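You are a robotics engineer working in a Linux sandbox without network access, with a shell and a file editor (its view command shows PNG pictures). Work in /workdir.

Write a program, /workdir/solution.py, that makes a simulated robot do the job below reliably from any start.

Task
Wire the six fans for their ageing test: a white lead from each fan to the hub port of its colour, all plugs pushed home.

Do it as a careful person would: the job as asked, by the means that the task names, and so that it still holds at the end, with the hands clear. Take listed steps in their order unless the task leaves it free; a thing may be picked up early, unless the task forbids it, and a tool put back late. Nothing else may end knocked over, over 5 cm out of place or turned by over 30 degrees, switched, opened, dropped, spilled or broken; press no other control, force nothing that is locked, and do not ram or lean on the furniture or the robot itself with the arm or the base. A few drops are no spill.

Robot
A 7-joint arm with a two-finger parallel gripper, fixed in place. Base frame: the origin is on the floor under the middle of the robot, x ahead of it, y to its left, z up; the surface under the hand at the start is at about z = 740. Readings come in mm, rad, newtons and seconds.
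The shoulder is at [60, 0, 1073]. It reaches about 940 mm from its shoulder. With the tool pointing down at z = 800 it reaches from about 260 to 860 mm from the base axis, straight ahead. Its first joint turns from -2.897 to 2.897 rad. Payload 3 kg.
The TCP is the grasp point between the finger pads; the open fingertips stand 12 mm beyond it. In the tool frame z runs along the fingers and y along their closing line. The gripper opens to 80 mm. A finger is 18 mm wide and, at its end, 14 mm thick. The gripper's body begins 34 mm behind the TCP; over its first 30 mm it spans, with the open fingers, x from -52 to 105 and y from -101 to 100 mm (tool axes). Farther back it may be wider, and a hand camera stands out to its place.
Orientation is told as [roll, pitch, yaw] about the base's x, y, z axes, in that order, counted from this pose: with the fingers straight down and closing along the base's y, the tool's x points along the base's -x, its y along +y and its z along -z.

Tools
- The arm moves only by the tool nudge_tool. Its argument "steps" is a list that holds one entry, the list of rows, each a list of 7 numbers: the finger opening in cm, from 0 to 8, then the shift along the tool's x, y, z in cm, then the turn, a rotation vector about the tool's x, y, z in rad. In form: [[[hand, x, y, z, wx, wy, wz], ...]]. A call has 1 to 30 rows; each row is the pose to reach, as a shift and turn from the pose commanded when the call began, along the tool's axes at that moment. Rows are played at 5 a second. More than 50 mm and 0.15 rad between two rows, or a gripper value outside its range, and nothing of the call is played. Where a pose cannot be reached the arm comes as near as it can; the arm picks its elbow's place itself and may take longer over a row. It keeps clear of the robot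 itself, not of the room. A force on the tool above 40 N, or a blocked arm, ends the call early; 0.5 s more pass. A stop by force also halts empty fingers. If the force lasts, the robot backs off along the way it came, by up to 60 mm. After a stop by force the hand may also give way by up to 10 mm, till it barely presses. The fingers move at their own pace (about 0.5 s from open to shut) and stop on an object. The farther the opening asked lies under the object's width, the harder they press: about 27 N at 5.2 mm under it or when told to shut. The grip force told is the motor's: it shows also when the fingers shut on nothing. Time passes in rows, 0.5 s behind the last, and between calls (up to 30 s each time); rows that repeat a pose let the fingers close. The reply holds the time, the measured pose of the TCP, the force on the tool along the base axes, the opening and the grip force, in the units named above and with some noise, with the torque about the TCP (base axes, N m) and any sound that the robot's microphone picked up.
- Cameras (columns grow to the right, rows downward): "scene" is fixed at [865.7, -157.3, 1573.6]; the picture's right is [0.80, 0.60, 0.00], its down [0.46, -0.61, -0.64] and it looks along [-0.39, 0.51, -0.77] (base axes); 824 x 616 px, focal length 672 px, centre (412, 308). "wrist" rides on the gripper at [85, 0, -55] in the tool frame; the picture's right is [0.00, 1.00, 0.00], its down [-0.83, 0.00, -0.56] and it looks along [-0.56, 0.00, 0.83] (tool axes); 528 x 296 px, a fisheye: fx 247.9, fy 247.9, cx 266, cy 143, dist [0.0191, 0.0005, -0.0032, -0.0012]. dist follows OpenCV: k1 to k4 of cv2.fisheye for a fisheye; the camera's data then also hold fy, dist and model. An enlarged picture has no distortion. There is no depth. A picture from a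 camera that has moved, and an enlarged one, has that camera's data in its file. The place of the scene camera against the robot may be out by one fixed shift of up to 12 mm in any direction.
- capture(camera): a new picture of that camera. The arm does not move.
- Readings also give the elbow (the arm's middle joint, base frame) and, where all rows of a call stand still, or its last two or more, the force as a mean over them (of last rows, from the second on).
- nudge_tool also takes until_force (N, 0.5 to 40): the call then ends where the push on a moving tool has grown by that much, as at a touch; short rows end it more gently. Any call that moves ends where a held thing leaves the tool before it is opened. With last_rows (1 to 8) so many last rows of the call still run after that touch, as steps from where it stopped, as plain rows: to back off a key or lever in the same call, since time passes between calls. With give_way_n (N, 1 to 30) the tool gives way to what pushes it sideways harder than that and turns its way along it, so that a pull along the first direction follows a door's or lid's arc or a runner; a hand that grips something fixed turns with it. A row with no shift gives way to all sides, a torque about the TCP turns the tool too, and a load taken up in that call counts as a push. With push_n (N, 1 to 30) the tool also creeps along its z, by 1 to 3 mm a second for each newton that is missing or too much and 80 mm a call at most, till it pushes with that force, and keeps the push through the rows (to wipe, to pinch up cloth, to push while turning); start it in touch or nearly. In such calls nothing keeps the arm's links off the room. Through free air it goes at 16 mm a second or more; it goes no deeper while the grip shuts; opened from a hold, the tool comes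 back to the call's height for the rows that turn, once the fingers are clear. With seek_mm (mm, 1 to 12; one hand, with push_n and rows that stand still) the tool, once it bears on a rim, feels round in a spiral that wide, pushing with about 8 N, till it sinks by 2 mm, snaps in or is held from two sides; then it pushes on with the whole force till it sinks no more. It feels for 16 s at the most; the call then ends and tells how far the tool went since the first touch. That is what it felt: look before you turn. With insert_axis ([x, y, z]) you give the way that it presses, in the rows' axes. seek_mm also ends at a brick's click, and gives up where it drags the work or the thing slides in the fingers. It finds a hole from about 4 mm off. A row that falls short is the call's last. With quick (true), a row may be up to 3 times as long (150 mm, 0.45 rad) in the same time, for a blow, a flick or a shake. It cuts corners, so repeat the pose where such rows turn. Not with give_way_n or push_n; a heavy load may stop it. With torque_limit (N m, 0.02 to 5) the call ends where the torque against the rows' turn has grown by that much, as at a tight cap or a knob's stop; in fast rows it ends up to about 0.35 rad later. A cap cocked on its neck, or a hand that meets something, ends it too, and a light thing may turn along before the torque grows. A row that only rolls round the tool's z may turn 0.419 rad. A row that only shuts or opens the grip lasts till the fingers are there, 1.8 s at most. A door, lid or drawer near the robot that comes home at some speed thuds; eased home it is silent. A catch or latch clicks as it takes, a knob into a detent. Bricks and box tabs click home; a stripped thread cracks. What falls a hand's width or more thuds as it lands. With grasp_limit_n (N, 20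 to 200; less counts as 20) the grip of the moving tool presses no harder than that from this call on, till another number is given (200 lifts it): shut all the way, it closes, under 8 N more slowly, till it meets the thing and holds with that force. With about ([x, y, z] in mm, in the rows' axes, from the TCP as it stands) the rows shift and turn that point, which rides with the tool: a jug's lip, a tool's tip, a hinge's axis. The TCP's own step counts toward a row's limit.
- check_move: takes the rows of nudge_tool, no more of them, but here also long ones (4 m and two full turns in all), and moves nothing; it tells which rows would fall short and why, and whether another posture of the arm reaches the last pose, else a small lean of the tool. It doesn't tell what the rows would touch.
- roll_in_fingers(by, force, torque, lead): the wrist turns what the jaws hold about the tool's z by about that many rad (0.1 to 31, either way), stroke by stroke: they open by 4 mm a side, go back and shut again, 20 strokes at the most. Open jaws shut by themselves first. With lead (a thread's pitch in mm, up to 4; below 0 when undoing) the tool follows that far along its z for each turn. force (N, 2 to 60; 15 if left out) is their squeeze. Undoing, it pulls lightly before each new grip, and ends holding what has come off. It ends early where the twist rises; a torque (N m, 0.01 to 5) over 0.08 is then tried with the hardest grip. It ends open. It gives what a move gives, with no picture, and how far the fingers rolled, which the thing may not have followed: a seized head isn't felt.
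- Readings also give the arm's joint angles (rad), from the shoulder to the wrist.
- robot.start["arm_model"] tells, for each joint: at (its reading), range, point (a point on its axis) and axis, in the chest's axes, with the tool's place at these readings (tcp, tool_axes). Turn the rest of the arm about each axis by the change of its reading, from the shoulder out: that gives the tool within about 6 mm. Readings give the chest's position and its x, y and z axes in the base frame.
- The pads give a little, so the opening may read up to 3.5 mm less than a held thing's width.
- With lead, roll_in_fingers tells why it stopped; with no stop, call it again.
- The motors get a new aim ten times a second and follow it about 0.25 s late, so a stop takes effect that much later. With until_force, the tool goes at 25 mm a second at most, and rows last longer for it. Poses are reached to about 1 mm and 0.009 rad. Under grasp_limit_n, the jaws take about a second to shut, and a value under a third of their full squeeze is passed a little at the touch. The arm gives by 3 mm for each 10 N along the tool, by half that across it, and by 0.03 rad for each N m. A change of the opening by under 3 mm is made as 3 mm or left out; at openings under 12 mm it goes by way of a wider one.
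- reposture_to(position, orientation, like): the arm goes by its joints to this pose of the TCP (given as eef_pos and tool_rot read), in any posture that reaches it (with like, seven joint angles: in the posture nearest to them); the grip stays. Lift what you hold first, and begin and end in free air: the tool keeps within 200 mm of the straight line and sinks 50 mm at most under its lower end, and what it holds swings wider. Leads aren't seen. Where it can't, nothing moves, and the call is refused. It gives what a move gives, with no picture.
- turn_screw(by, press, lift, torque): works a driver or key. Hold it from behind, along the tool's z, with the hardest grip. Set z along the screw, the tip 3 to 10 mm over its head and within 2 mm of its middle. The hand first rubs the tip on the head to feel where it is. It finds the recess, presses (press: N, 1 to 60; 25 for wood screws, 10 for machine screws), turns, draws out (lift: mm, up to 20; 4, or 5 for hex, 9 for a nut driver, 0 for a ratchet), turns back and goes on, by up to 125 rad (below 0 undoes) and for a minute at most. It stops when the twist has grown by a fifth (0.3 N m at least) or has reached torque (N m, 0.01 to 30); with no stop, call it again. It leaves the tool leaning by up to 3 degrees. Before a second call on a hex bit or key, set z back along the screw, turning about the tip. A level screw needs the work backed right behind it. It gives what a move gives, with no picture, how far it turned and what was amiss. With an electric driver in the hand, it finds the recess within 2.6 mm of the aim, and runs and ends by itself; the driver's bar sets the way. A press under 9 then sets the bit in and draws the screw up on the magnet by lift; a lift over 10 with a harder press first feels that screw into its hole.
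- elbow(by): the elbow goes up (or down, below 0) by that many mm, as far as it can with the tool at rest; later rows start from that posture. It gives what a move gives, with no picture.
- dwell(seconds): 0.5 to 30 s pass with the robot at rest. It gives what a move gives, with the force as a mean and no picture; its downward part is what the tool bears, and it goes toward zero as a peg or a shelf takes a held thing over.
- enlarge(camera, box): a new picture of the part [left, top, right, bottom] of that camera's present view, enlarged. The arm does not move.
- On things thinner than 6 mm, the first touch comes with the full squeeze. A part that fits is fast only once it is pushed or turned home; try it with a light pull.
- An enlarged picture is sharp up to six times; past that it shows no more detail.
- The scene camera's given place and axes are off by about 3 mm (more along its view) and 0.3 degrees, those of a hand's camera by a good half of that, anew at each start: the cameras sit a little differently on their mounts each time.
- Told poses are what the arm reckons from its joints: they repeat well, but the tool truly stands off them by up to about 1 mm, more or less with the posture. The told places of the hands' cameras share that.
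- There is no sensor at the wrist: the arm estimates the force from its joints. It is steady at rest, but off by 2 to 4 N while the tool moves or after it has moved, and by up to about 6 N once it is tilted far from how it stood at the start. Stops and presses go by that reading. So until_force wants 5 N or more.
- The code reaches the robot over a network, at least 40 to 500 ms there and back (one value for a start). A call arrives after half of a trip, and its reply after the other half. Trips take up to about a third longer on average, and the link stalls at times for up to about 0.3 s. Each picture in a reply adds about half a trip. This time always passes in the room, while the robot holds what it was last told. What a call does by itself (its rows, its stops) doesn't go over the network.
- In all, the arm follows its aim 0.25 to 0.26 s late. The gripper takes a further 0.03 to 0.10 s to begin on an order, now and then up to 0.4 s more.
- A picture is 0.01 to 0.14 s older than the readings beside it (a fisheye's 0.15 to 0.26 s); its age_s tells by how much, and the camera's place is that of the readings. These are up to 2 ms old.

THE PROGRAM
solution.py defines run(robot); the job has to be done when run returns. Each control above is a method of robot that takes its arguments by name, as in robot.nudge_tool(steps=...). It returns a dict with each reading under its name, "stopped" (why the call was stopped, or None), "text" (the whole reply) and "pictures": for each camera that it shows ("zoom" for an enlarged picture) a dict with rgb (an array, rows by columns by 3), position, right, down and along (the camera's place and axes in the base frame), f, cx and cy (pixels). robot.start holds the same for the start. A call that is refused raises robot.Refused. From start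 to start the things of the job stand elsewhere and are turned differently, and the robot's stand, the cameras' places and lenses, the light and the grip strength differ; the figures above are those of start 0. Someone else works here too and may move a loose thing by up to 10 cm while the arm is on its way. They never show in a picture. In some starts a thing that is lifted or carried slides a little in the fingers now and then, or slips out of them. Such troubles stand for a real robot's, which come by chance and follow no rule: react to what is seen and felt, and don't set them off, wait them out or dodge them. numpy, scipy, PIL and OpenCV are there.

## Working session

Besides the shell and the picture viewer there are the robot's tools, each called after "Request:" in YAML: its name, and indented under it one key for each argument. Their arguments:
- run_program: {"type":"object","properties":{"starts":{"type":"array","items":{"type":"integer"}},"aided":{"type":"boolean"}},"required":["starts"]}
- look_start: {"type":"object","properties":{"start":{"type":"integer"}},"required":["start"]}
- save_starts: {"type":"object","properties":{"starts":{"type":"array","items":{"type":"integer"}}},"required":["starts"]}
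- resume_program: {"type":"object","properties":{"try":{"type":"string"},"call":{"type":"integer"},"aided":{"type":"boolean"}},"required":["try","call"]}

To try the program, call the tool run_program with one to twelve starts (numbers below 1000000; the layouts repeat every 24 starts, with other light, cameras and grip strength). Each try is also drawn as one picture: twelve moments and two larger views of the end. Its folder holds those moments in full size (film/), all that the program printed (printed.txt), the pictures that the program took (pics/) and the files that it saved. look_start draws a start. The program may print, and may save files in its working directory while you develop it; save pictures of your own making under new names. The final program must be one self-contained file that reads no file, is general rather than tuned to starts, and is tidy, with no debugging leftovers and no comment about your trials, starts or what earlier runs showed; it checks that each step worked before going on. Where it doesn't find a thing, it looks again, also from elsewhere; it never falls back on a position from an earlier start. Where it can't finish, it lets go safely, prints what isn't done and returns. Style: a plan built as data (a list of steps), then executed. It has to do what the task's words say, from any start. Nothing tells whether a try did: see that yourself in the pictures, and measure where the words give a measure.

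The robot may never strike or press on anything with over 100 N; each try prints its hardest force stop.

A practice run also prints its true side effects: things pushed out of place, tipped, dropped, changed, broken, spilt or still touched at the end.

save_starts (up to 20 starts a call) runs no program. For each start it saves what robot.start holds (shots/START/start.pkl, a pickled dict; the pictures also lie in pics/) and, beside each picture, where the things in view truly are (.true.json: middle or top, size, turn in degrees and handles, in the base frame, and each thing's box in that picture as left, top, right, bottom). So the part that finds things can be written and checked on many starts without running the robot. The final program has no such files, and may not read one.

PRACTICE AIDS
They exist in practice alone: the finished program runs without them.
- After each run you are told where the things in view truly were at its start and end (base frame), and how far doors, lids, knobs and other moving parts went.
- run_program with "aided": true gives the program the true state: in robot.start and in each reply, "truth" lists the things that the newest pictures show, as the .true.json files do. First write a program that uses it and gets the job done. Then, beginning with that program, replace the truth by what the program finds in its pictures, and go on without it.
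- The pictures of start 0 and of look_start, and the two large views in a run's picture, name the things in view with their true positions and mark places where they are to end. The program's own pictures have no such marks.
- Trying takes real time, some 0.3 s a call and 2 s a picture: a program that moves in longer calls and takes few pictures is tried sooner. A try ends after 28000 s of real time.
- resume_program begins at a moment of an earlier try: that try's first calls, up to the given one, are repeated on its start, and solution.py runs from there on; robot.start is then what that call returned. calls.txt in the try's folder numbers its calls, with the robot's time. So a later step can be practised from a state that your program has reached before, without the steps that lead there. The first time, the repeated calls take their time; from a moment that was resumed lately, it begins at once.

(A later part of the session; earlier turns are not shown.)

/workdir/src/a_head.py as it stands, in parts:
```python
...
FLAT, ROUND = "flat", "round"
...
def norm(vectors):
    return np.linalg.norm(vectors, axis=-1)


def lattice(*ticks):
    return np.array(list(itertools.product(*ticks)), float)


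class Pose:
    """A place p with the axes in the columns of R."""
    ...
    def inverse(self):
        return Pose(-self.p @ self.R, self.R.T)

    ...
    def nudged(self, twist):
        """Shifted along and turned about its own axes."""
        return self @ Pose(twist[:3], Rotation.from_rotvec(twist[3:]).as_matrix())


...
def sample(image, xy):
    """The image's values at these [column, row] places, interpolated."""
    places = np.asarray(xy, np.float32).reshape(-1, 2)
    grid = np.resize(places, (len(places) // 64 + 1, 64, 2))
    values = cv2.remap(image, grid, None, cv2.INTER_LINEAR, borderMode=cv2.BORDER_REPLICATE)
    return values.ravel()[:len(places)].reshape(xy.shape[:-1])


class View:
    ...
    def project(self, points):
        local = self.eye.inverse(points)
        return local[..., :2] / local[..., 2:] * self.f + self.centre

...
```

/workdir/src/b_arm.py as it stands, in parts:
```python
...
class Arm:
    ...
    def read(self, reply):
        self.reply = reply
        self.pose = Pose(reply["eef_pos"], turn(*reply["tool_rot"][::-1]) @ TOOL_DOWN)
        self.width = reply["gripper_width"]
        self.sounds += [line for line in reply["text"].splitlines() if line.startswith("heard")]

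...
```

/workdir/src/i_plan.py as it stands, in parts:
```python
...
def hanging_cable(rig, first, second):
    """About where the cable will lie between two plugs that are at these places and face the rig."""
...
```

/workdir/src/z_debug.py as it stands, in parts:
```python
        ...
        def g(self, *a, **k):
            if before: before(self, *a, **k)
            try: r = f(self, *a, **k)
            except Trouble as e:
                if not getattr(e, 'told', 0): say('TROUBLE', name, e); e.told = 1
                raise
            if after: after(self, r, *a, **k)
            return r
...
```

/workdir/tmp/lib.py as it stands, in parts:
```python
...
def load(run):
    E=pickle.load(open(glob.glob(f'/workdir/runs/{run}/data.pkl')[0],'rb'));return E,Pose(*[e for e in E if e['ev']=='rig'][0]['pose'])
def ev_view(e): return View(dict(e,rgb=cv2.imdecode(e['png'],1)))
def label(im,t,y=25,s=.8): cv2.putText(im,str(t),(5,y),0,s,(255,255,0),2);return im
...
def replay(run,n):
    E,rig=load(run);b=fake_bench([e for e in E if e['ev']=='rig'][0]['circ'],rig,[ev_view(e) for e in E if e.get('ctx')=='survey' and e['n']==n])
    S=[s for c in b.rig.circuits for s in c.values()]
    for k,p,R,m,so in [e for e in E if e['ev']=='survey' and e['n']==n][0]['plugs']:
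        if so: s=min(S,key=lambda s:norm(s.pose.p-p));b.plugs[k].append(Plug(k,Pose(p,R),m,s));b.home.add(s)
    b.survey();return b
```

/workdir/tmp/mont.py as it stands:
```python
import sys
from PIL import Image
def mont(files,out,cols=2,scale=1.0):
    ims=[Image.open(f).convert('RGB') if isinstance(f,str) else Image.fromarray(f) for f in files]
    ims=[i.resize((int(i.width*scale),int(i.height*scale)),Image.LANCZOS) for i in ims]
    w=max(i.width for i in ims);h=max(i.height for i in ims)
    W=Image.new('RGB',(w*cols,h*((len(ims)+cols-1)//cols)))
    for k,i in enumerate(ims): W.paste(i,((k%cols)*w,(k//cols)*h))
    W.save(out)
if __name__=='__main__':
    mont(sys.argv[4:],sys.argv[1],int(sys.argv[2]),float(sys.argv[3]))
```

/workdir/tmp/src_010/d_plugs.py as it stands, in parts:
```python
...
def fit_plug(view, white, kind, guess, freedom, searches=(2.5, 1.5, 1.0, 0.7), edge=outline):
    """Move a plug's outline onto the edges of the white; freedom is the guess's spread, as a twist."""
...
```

View /workdir/tmp/a.png

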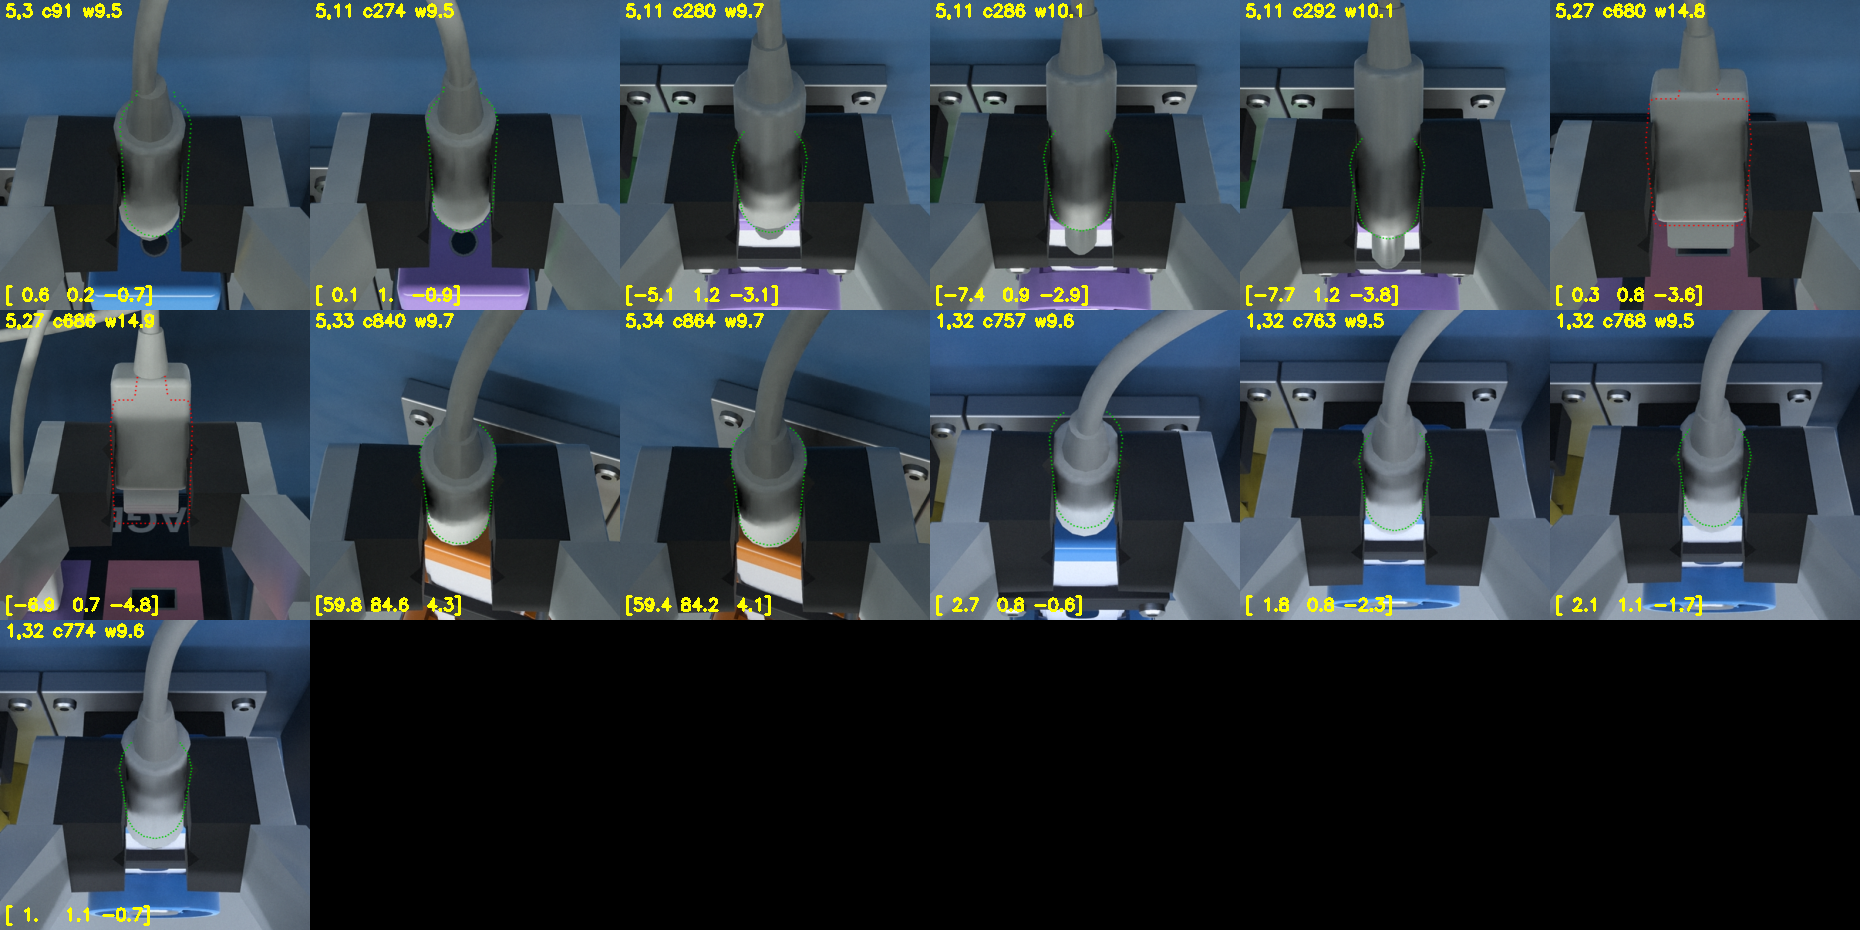

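```bash
cd /workdir && cat tmp/t27.py; python - <<'E'
exec(open('/workdir/tmp/lib.py').read())
E,rig=load('011_start5')
e=[e for e in E if e.get('ctx')=='push_home' and e['n']==27][0]
print([t for t in e['truth'] if 'plug' in t['name']][:2], ev_view(e).rgb.shape, e['f'])
E
```

```text
exec(open('/workdir/tmp/lib.py').read())
from multiprocessing import Pool
def fit(im,h=240): return cv2.resize(im,None,fx=h/im.shape[0],fy=h/im.shape[0],interpolation=cv2.INTER_AREA)
def one(run):
    E,rig=load(run);out=[]
    for e in E:
        if e.get('ctx')=='push_home':
            v=ev_view(e);k=e['socket'][0];g=Pose(*e['tool'])@Pose(*e['held']);t=time.time()
            s=refind_plug(v,k,g,lattice((0,),(0,),range(-8,9),(0,),np.linspace(-.4,.4,11),(0,)),(.1,.5,3,.01,.2,.02),end_outline)
            d=g.inverse@s.pose;pitch=np.degrees(np.arcsin(d.R[2,0]))
            T=min((t for t in e['truth'] if 'plug' in t['name']),key=lambda t:norm(t['centre']-g.p));tr=''
            if norm(T['centre']-g.p)<15: q=g.inverse(T['centre'])-[5,0,0];tr='[%.0f %d %d]'%(q[0],T['centre'][2]-782,T['tilt']-90)
            im=v.rgb.copy();pts,_=end_outline(v,k,s.pose)
            for q in v.project(s.pose(pts)): cv2.circle(im,tuple(int(c) for c in q),3,(255,0,0),-1)
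            out.append((run,k,e['call'],d.p[2],pitch,d([22,0,0])[2],s.match,time.time()-t,label(fit(im),'%s c%d %.1f %.0f %.2f'%(run[9:],e['call'],d.p[2],pitch,s.match),16,.55),tr))
    return out
R=sum(Pool(4).map(one,sys.argv[1:]),[])
for run in sys.argv[1:]:
    for k in (FLAT,ROUND): print(run,k,' '.join('%.1f/%.0f%s'%(r[3],r[4],r[9]) for r in R if r[:2]==(run,k)))
print(R[0][7])
mont([r[8] for r in sorted(R,key=lambda r:-abs(r[5]))[:24]],'tmp/a.png',8,1)
[{'name': 'flat plug', 'centre': [680.0, 400.0, 782.0], 'size': [16.0, 9.0, 36.0], 'yaw': -45.0, 'tilt': 90, 'foot_top_z': [777.0, 787.0]}, {'name': 'round plug', 'centre': [491.0, 590.0, 782.0], 'size': [11.0, 11.0, 36.0], 'yaw': -45.0, 'tilt': 91, 'foot_top_z': [776.0, 788.0]}] (528, 528, 3) 1026.3
```

```bash
cd /workdir && cat > tmp/t43.py <<'E'
exec(open('/workdir/tmp/lib.py').read())
D=[]
for d in sorted(glob.glob('runs/0*/data.pkl')):
    run=d.split('/')[1]
    if run<'010': continue
    E,rig=load(run);seen=set()
    for e in E:
        if e.get('ctx')=='push_home' and e['truth']:
            k=e['socket'][0];g=Pose(*e['tool'])@Pose(*e['held']);first=e['n'] not in seen;seen.add(e['n'])
            T=min((t for t in e['truth'] if 'plug' in t['name']),key=lambda t:norm(t['centre']-g.p));tr=None
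            if norm(T['centre']-g.p)<15: tr=np.r_[g.inverse(T['centre'])-[5,0,0],90-T['tilt']-np.degrees(np.arcsin(g.R[2,0]))]
            e.pop('truth');D.append(dict(e,run=run,first=first,tr=tr,k=k))
pickle.dump(D,open('tmp/hand.pkl','wb'))
for k in (FLAT,ROUND):
    X=[d for d in D if d['k']==k and d['first'] and d['tr'] is not None];A=np.array([d['tr'] for d in X]);print(k,len(A),np.percentile(A,[5,50,95],axis=0).round(1).T.tolist())
    print([(d['run'][1:3]+d['run'][8:],d['n'],*d['tr'][[0,2,3]].round().astype(int).tolist()) for d in X if abs(d['tr'][0])>2 or abs(d['tr'][2]+.7)>2 or abs(d['tr'][3])>5])
E
python tmp/t43.py
```

```text
flat 78 [[-1.1, 0.0, 1.3], [-1.4, 0.2, 1.1], [-2.4, -1.0, 0.7], [-2.1, -0.1, 0.2]]
[('10t4', 11, 1, 2, 7), ('10t9', 4, 0, -3, 0), ('10t9', 20, 5, -1, -1), ('11t1', 21, 3, 0, -5), ('11t1', 34, 2, -1, -1), ('11t5', 16, 0, 4, 0), ('11t5', 27, 0, -4, -19)]
round 76 [[-1.5, -0.2, 1.4], [-1.3, 0.0, 1.3], [-1.7, -0.9, 1.2], [-1.3, -0.1, 1.4]]
[('10t0', 13, 0, 4, -1), ('10t23', 24, -1, -1, 9), ('10t9', 2, 1, -1, -6), ('10t9', 14, 1, 2, 3), ('11t1', 32, 3, -1, 1), ('11t4', 4, 2, -1, 0), ('11t4', 13, 2, 0, 0), ('11t5', 25, -1, 1, 15)]
```

```bash
cd /workdir && cat > tmp/t44.py <<'E'
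exec(open('/workdir/tmp/lib.py').read())
from multiprocessing import Pool
D=pickle.load(open('tmp/hand.pkl','rb'))
def refind2(view,kind,guess,twists,freedom,edge,a):
    rgb=view.rgb.astype(np.float32);w=rgb.min(2)*((rgb.min(2)+1)/(rgb.max(2)+1))**a
    white=cv2.GaussianBlur(np.sqrt(w),(0,0),1.0);step=0.6*view.f/view.eye.inverse(guess.p)[2]
    def contrast(pose):
        points,outward=edge(view,kind,pose);pixels=view.project(pose(points))
        return np.clip(sample(white,pixels-step*outward)-sample(white,pixels+step*outward),-1,3 if a==0 else 1.5).mean()
    best=max((guess.nudged(t) for t in twists),key=contrast)
    return fit_plug(view,white**2,kind,best,freedom,(1.5,1.0,.7,.7),edge)
def one(e):
    v=ev_view(e);k=e['k'];g=Pose(*e['tool'])@Pose(*e['held']);out=[]
    for a,tw in ((0,1),(1,0),(1,1)):
        s=refind2(v,k,g,lattice((0,),(0,),range(-8,9),(0,),np.linspace(-.4,.4,11),(0,)) if tw else np.zeros((1,6)),(.1,.5,3,.01,.2,.02),end_outline,a)
        d=g.inverse@s.pose;out.append((d.p[2],np.degrees(np.arcsin(d.R[2,0])),s.match))
    return out
D=[d for d in D if d['first']];R=np.array(Pool(2).map(one,D));pickle.dump(R,open('tmp/handR.pkl','wb'))
for k in (FLAT,ROUND):
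    m=np.array([d['k']==k for d in D]);print(k,m.sum(),[np.percentile(R[m,j],[5,50,95],axis=0).T.round(2).tolist() for j in range(3)],sep='\n')
for d,r in zip(D,R):
    if abs(r[:,0]).max()>2 or abs(r[:,1]).max()>6 or r[2,2]<.7: print(d['run'][1:3]+d['run'][8:],d['n'],d['k'][0],None if d['tr'] is None else d['tr'][[0,2,3]].round().astype(int),' | '.join('%.1f %.0f %.2f'%tuple(x) for x in r))
E
python tmp/t44.py
```

```text
flat
91
[[[-1.0, -0.07, 1.37], [-0.47, 0.4, 7.37], [0.86, 1.0, 1.0]], [[-0.89, -0.03, 1.06], [-0.64, 0.4, 3.42], [0.82, 1.0, 1.0]], [[-0.92, -0.05, 1.47], [-0.9, 0.36, 4.31], [0.85, 1.0, 1.0]]]
round
90
[[[-1.13, 0.2, 2.19], [-4.69, 1.02, 4.15], [0.75, 1.0, 1.0]], [[-1.05, 0.22, 1.35], [-1.23, 1.06, 3.36], [0.71, 1.0, 1.0]], [[-1.11, 0.27, 1.7], [-3.05, 0.89, 2.94], [0.76, 1.0, 1.0]]]
10t0 13 r [ 0  4 -1] 4.6 2 1.00 | 3.6 -2 0.45 | 4.6 2 1.00
10t23 1 f [ 1  1 -3] -2.4 23 0.88 | 1.0 1 0.83 | -2.4 23 0.87
10t23 24 r [-1 -1  9] -0.3 -8 1.00 | -0.3 -8 0.98 | -0.3 -8 0.97
10t4 11 f [1 2 7] 2.1 -8 0.93 | 0.6 -0 0.75 | 2.1 -8 0.96
10t5 32 f [-1 -1  3] -3.6 20 0.87 | 0.3 -3 0.99 | 0.3 -3 0.99
10t6 2 r [-1 -2  0] -0.7 1 0.58 | -0.7 2 0.56 | -0.7 1 0.58
10t9 14 r [1 2 3] 4.5 -4 1.00 | 2.7 5 0.74 | 4.5 -4 1.00
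11t1 24 f None -0.9 1 1.00 | -0.0 6 0.84 | -0.9 0 1.00
11t1 32 r [ 3 -1  1] 2.5 -5 0.91 | 0.9 2 0.76 | 1.6 -1 1.00
11t2 22 f None 2.3 3 0.86 | 2.3 3 0.86 | 2.3 3 0.86
11t2 23 r None -5.6 -31 0.38 | 2.0 2 0.67 | -5.3 -30 0.39
11t3 2 f [-1 -1 -1] 0.8 7 0.86 | 0.1 2 1.00 | 0.9 7 0.84
11t3 7 r [-1 -1 -2] 1.8 10 0.62 | 0.6 3 0.67 | 1.8 10 0.62
11t5 3 r [ 1 -1  0] -2.6 19 0.68 | 0.2 1 1.00 | 0.4 0 1.00
11t5 11 r [ 0 -1  0] 2.9 -14 0.75 | -0.5 1 1.00 | -0.5 1 1.00
11t5 16 f [0 4 0] 6.5 4 0.23 | 0.8 -4 0.05 | 6.5 4 0.28
11t5 18 f [ 0 -1 -2] 0.9 8 0.81 | 0.2 2 1.00 | 0.2 2 1.00
11t5 25 r [-1  1 15] 3.1 -15 1.00 | 0.9 -5 0.69 | 3.2 -15 1.00
11t5 27 f [  0  -4 -19] 1.1 18 0.77 | -0.9 2 0.99 | -0.9 2 0.99
11t5 33 r None -2.1 13 0.74 | -0.4 3 0.82 | -2.0 12 0.73
11t6 1 r [ 0 -1 -1] 0.5 2 0.88 | 0.5 2 0.88 | 4.2 -14 0.88
11t9 8 f [ 0 -2 -2] 0.8 8 0.86 | -0.0 2 0.93 | 0.8 8 0.86
```

```bash
cd /workdir && cat > tmp/t45.py <<'E'
exec(open('/workdir/tmp/lib.py').read())
from multiprocessing import Pool
def one(run):
    E,rig=load(run);N=max(e['n'] for e in E if e['ev']=='survey');b=replay(run,N)
    return [(l.plugs[FLAT].socket.colour,rig.inverse(l.path)) for l in b.leads if all(p.socket for p in l.plugs.values()) and l.plugs[FLAT].socket.colour==l.plugs[ROUND].socket.colour]
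runs=[d.split('/')[1] for d in sorted(glob.glob('runs/01*/data.pkl'))]
R=sum(Pool(2).map(one,runs),[]);pickle.dump(R,open('tmp/courses.pkl','wb'));ims=[]
P=lambda q:np.column_stack([(400-q[:,1])*.75,(20-q[:,0])*.75]).astype(np.int32)
for c,(a,f) in dict(purple=(54,330),green=(-18,250),pink=(90,170),blue=(18,-170),yellow=(-90,-250),orange=(-54,-330)).items():
    im=np.zeros((260,600,3),np.uint8)
    for x in (0,-100,-200,-300): cv2.polylines(im,[P(np.array([[x,-400],[x,400]]))],False,(60,60,60))
    for k,p in R:
        if k==c: cv2.polylines(im,[P(p)],False,(200,200,200),1,cv2.LINE_AA)
    cv2.polylines(im,[P(hanging_cable(Pose(),np.array([0,a,42.]),np.array([0,f,42.])))],False,(255,0,0),2);ims.append(label(im,c,250))
mont(ims,'tmp/a.png',3,1)
E
time python tmp/t45.py
```

```text
real	0m29.218s
user	0m52.683s
sys	0m2.528s
```

View /workdir/tmp/a.png

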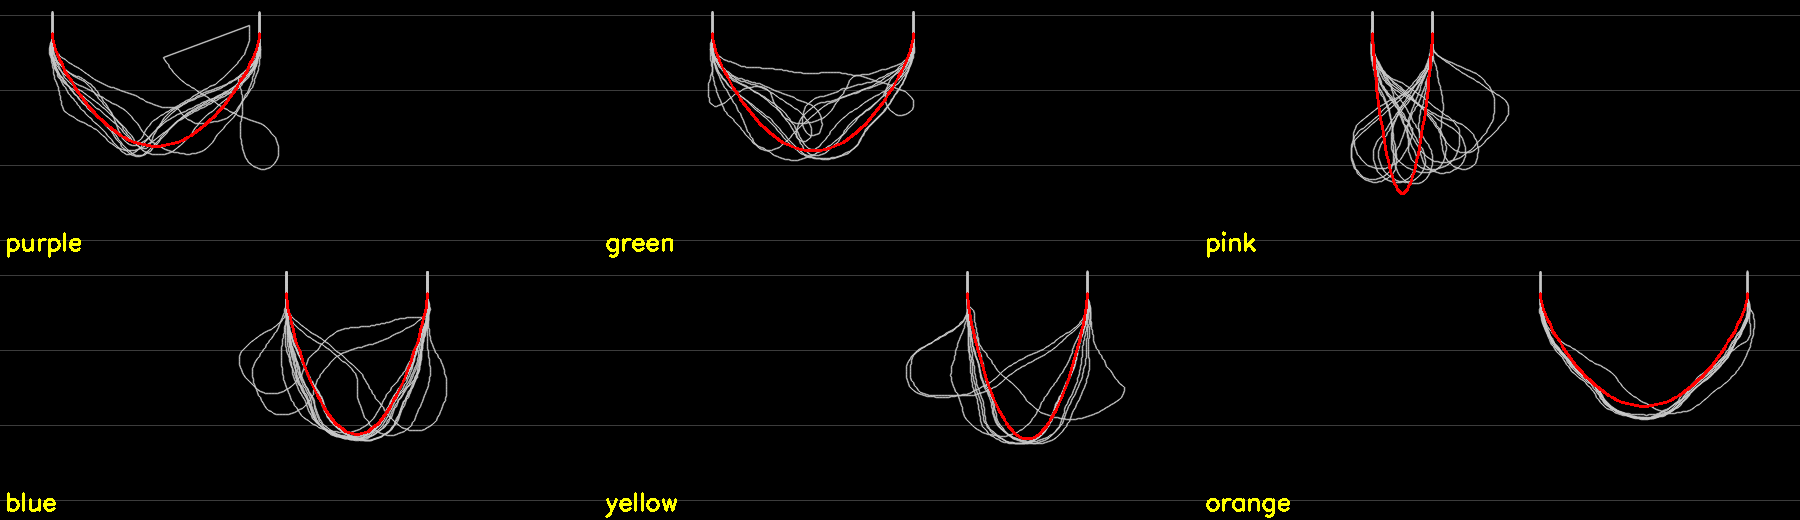

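```bash
cd /workdir && python - <<'E'
exec(open('/workdir/tmp/lib.py').read())
import re,collections
att=collections.Counter();sh=0
for d in sorted(glob.glob('runs/0*/data.pkl')):
    run=d.split('/')[1];E,rig=load(run)
    edge=[(e['n'],rig.inverse(p[1]).round()[:2].astype(int).tolist(),round(p[3],2)) for e in E if e['ev']=='survey' for p in e['plugs'] if p[2][2,2]<.7]
    if edge: print(run,'edge',len(edge),edge[:3])
    if run>='010':
        n=collections.Counter(e['n'] for e in E if e.get('ctx')=='push_home');txt=re.split(r' survey \d+ ',open(f'runs/{run}/log.txt').read())
        for k,c in n.items(): att[c,'heard: snap' in txt[k]]+=1
print(sorted(att.items()))
E
grep -h -B1 'heard: snap' runs/011_start{23,6}/log.txt | grep snap | cut -c20-190 | sed 's/  */ /g' | head -12
```

```text
ntil_force plug [-12.5 -53.9 41.3] [-0.1 0.7 -0.1] miss [-6.4 0.1 -0.7] F [-21.7 -1.4 3.6] w 15.1 28.5 heard: snap
ntil_force plug [ -11.5 -330. 41.6] [0. 0.9 0.1] miss [-6.2 0.1 -0.3] F [-21.4 2.2 6. ] w 9.6 28.9 heard: snap
ntil_force plug [-11.9 -90.3 41.7] [ 0.1 0.6 -0. ] miss [-5.7 -0.3 -0.3] F [-21.9 0.2 5.9] w 15.1 28.9 heard: snap
until_force plug [ -11.2 -250.3 41.4] [0.1 0.7 0.2] miss [-5.9 -0.2 -0.6] F [-19.9 2.5 5.9] w 9.8 28.7 heard: snap
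until_force plug [ -12.3 -169.8 40.7] [0.1 1. 0.1] miss [-6.7 0.3 -1.2] F [-21.9 1.7 2.7] w 9.6 29.0 heard: snap
until_force plug [-12.2 18.3 42.1] [-0.5 0.5 0.3] miss [-6.1 0.4 0.2] F [-21.4 -1.8 5.1] w 15.1 28.8 heard: snap
until_force plug [-12.9 170.2 41.9] [-0. 0.5 -0. ] miss [-6. 0.6 -0.1] F [-19.8 -4. 4.5] w 10.1 28.2 heard: snap
until_force plug [-12.9 90.2 42.3] [-0.1 0.5 -0.1] miss [-6.8 0.2 0.3] F [-0.8 -1.2 -0.3] w 15.1 29.1 heard: snap | stopped in row 15: TOUCH
until_force plug [-12.8 250.1 41.5] [-0.2 0.6 0.2] miss [-5.9 0.3 -0.5] F [-19.4 -6.9 5.6] w 9.6 29.0 heard: snap
until_force plug [-12.7 -18.2 41.9] [ 0.1 -0. 0.2] miss [-6.7 -0.1 -0.1] F [-1.1 0.6 1. ] w 15.1 29.5 heard: snap | stopped in row 15: TOUCH
until_force plug [-12.9 54. 41.5] [-0.3 0.6 0.3] miss [-6.8 0.1 -0.4] F [-0.9 -1.1 -0.1] w 15.1 29.0 heard: snap | stopped in row 15: TOUCH
until_force plug [-12.5 330. 41.2] [ 8.8 0.6 -0.1] miss [-5.5 0.1 -0.8] F [-20.6 -7.3 3.3] w 9.6 28.7 heard: snapTraceback (most recent call last):
  File "<stdin>", line 5, in <module>
  File "<string>", line 14, in load
TypeError: string indices must be integers, not 'str'
```

```bash
cd /workdir && python - <<'E'
exec(open('/workdir/tmp/lib.py').read())
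import re,collections
att=collections.Counter();sh=0
for d in sorted(glob.glob('runs/0*/data.pkl')):
    run=d.split('/')[1]
    if run<'008': continue
    E,rig=load(run)
    edge=[(e['n'],rig.inverse(p[1]).round()[:2].astype(int).tolist(),round(float(p[3]),2)) for e in E if e['ev']=='survey' for p in e['plugs'] if p[2][2,2]<.7]
    if edge: print(run,'edge',len(edge),edge[:3])
    if run>='010':
        n=collections.Counter(e['n'] for e in E if e.get('ctx')=='push_home');txt=re.split(r' survey \d+ ',open(f'runs/{run}/log.txt').read())
        for k,c in n.items(): att[c,'heard: snap' in txt[k]]+=1
print(sorted(att.items()))
E
```

```text
Traceback (most recent call last):
  File "<stdin>", line 7, in <module>
  File "<string>", line 14, in load
TypeError: string indices must be integers, not 'str'
```

```bash
cd /workdir && python - <<'E'
exec(open('/workdir/tmp/lib.py').read())
import re,collections
att=collections.Counter();sh=0
for d in sorted(glob.glob('runs/0*/data.pkl')):
    run=d.split('/')[1]
    try: E,rig=load(run)
    except TypeError: continue
    edge=[(e['n'],rig.inverse(p[1]).round()[:2].astype(int).tolist(),round(float(p[3]),2)) for e in E if e['ev']=='survey' for p in e['plugs'] if p[2][2,2]<.7]
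    if edge: print(run,'edge',len(edge),edge[:3])
    if run>='010':
        n=collections.Counter(e['n'] for e in E if e.get('ctx')=='push_home');txt=re.split(r' survey \d+ ',open(f'runs/{run}/log.txt').read())
        for k,c in n.items(): att[c,'heard: snap' in txt[k]]+=1
print(sorted(att.items()))
E
```

```text
009_start4 edge 1 [(11, [-62, 131], 0.61)]
[((1, False), 4), ((1, True), 160), ((2, False), 5), ((2, True), 9), ((4, False), 3)]
```

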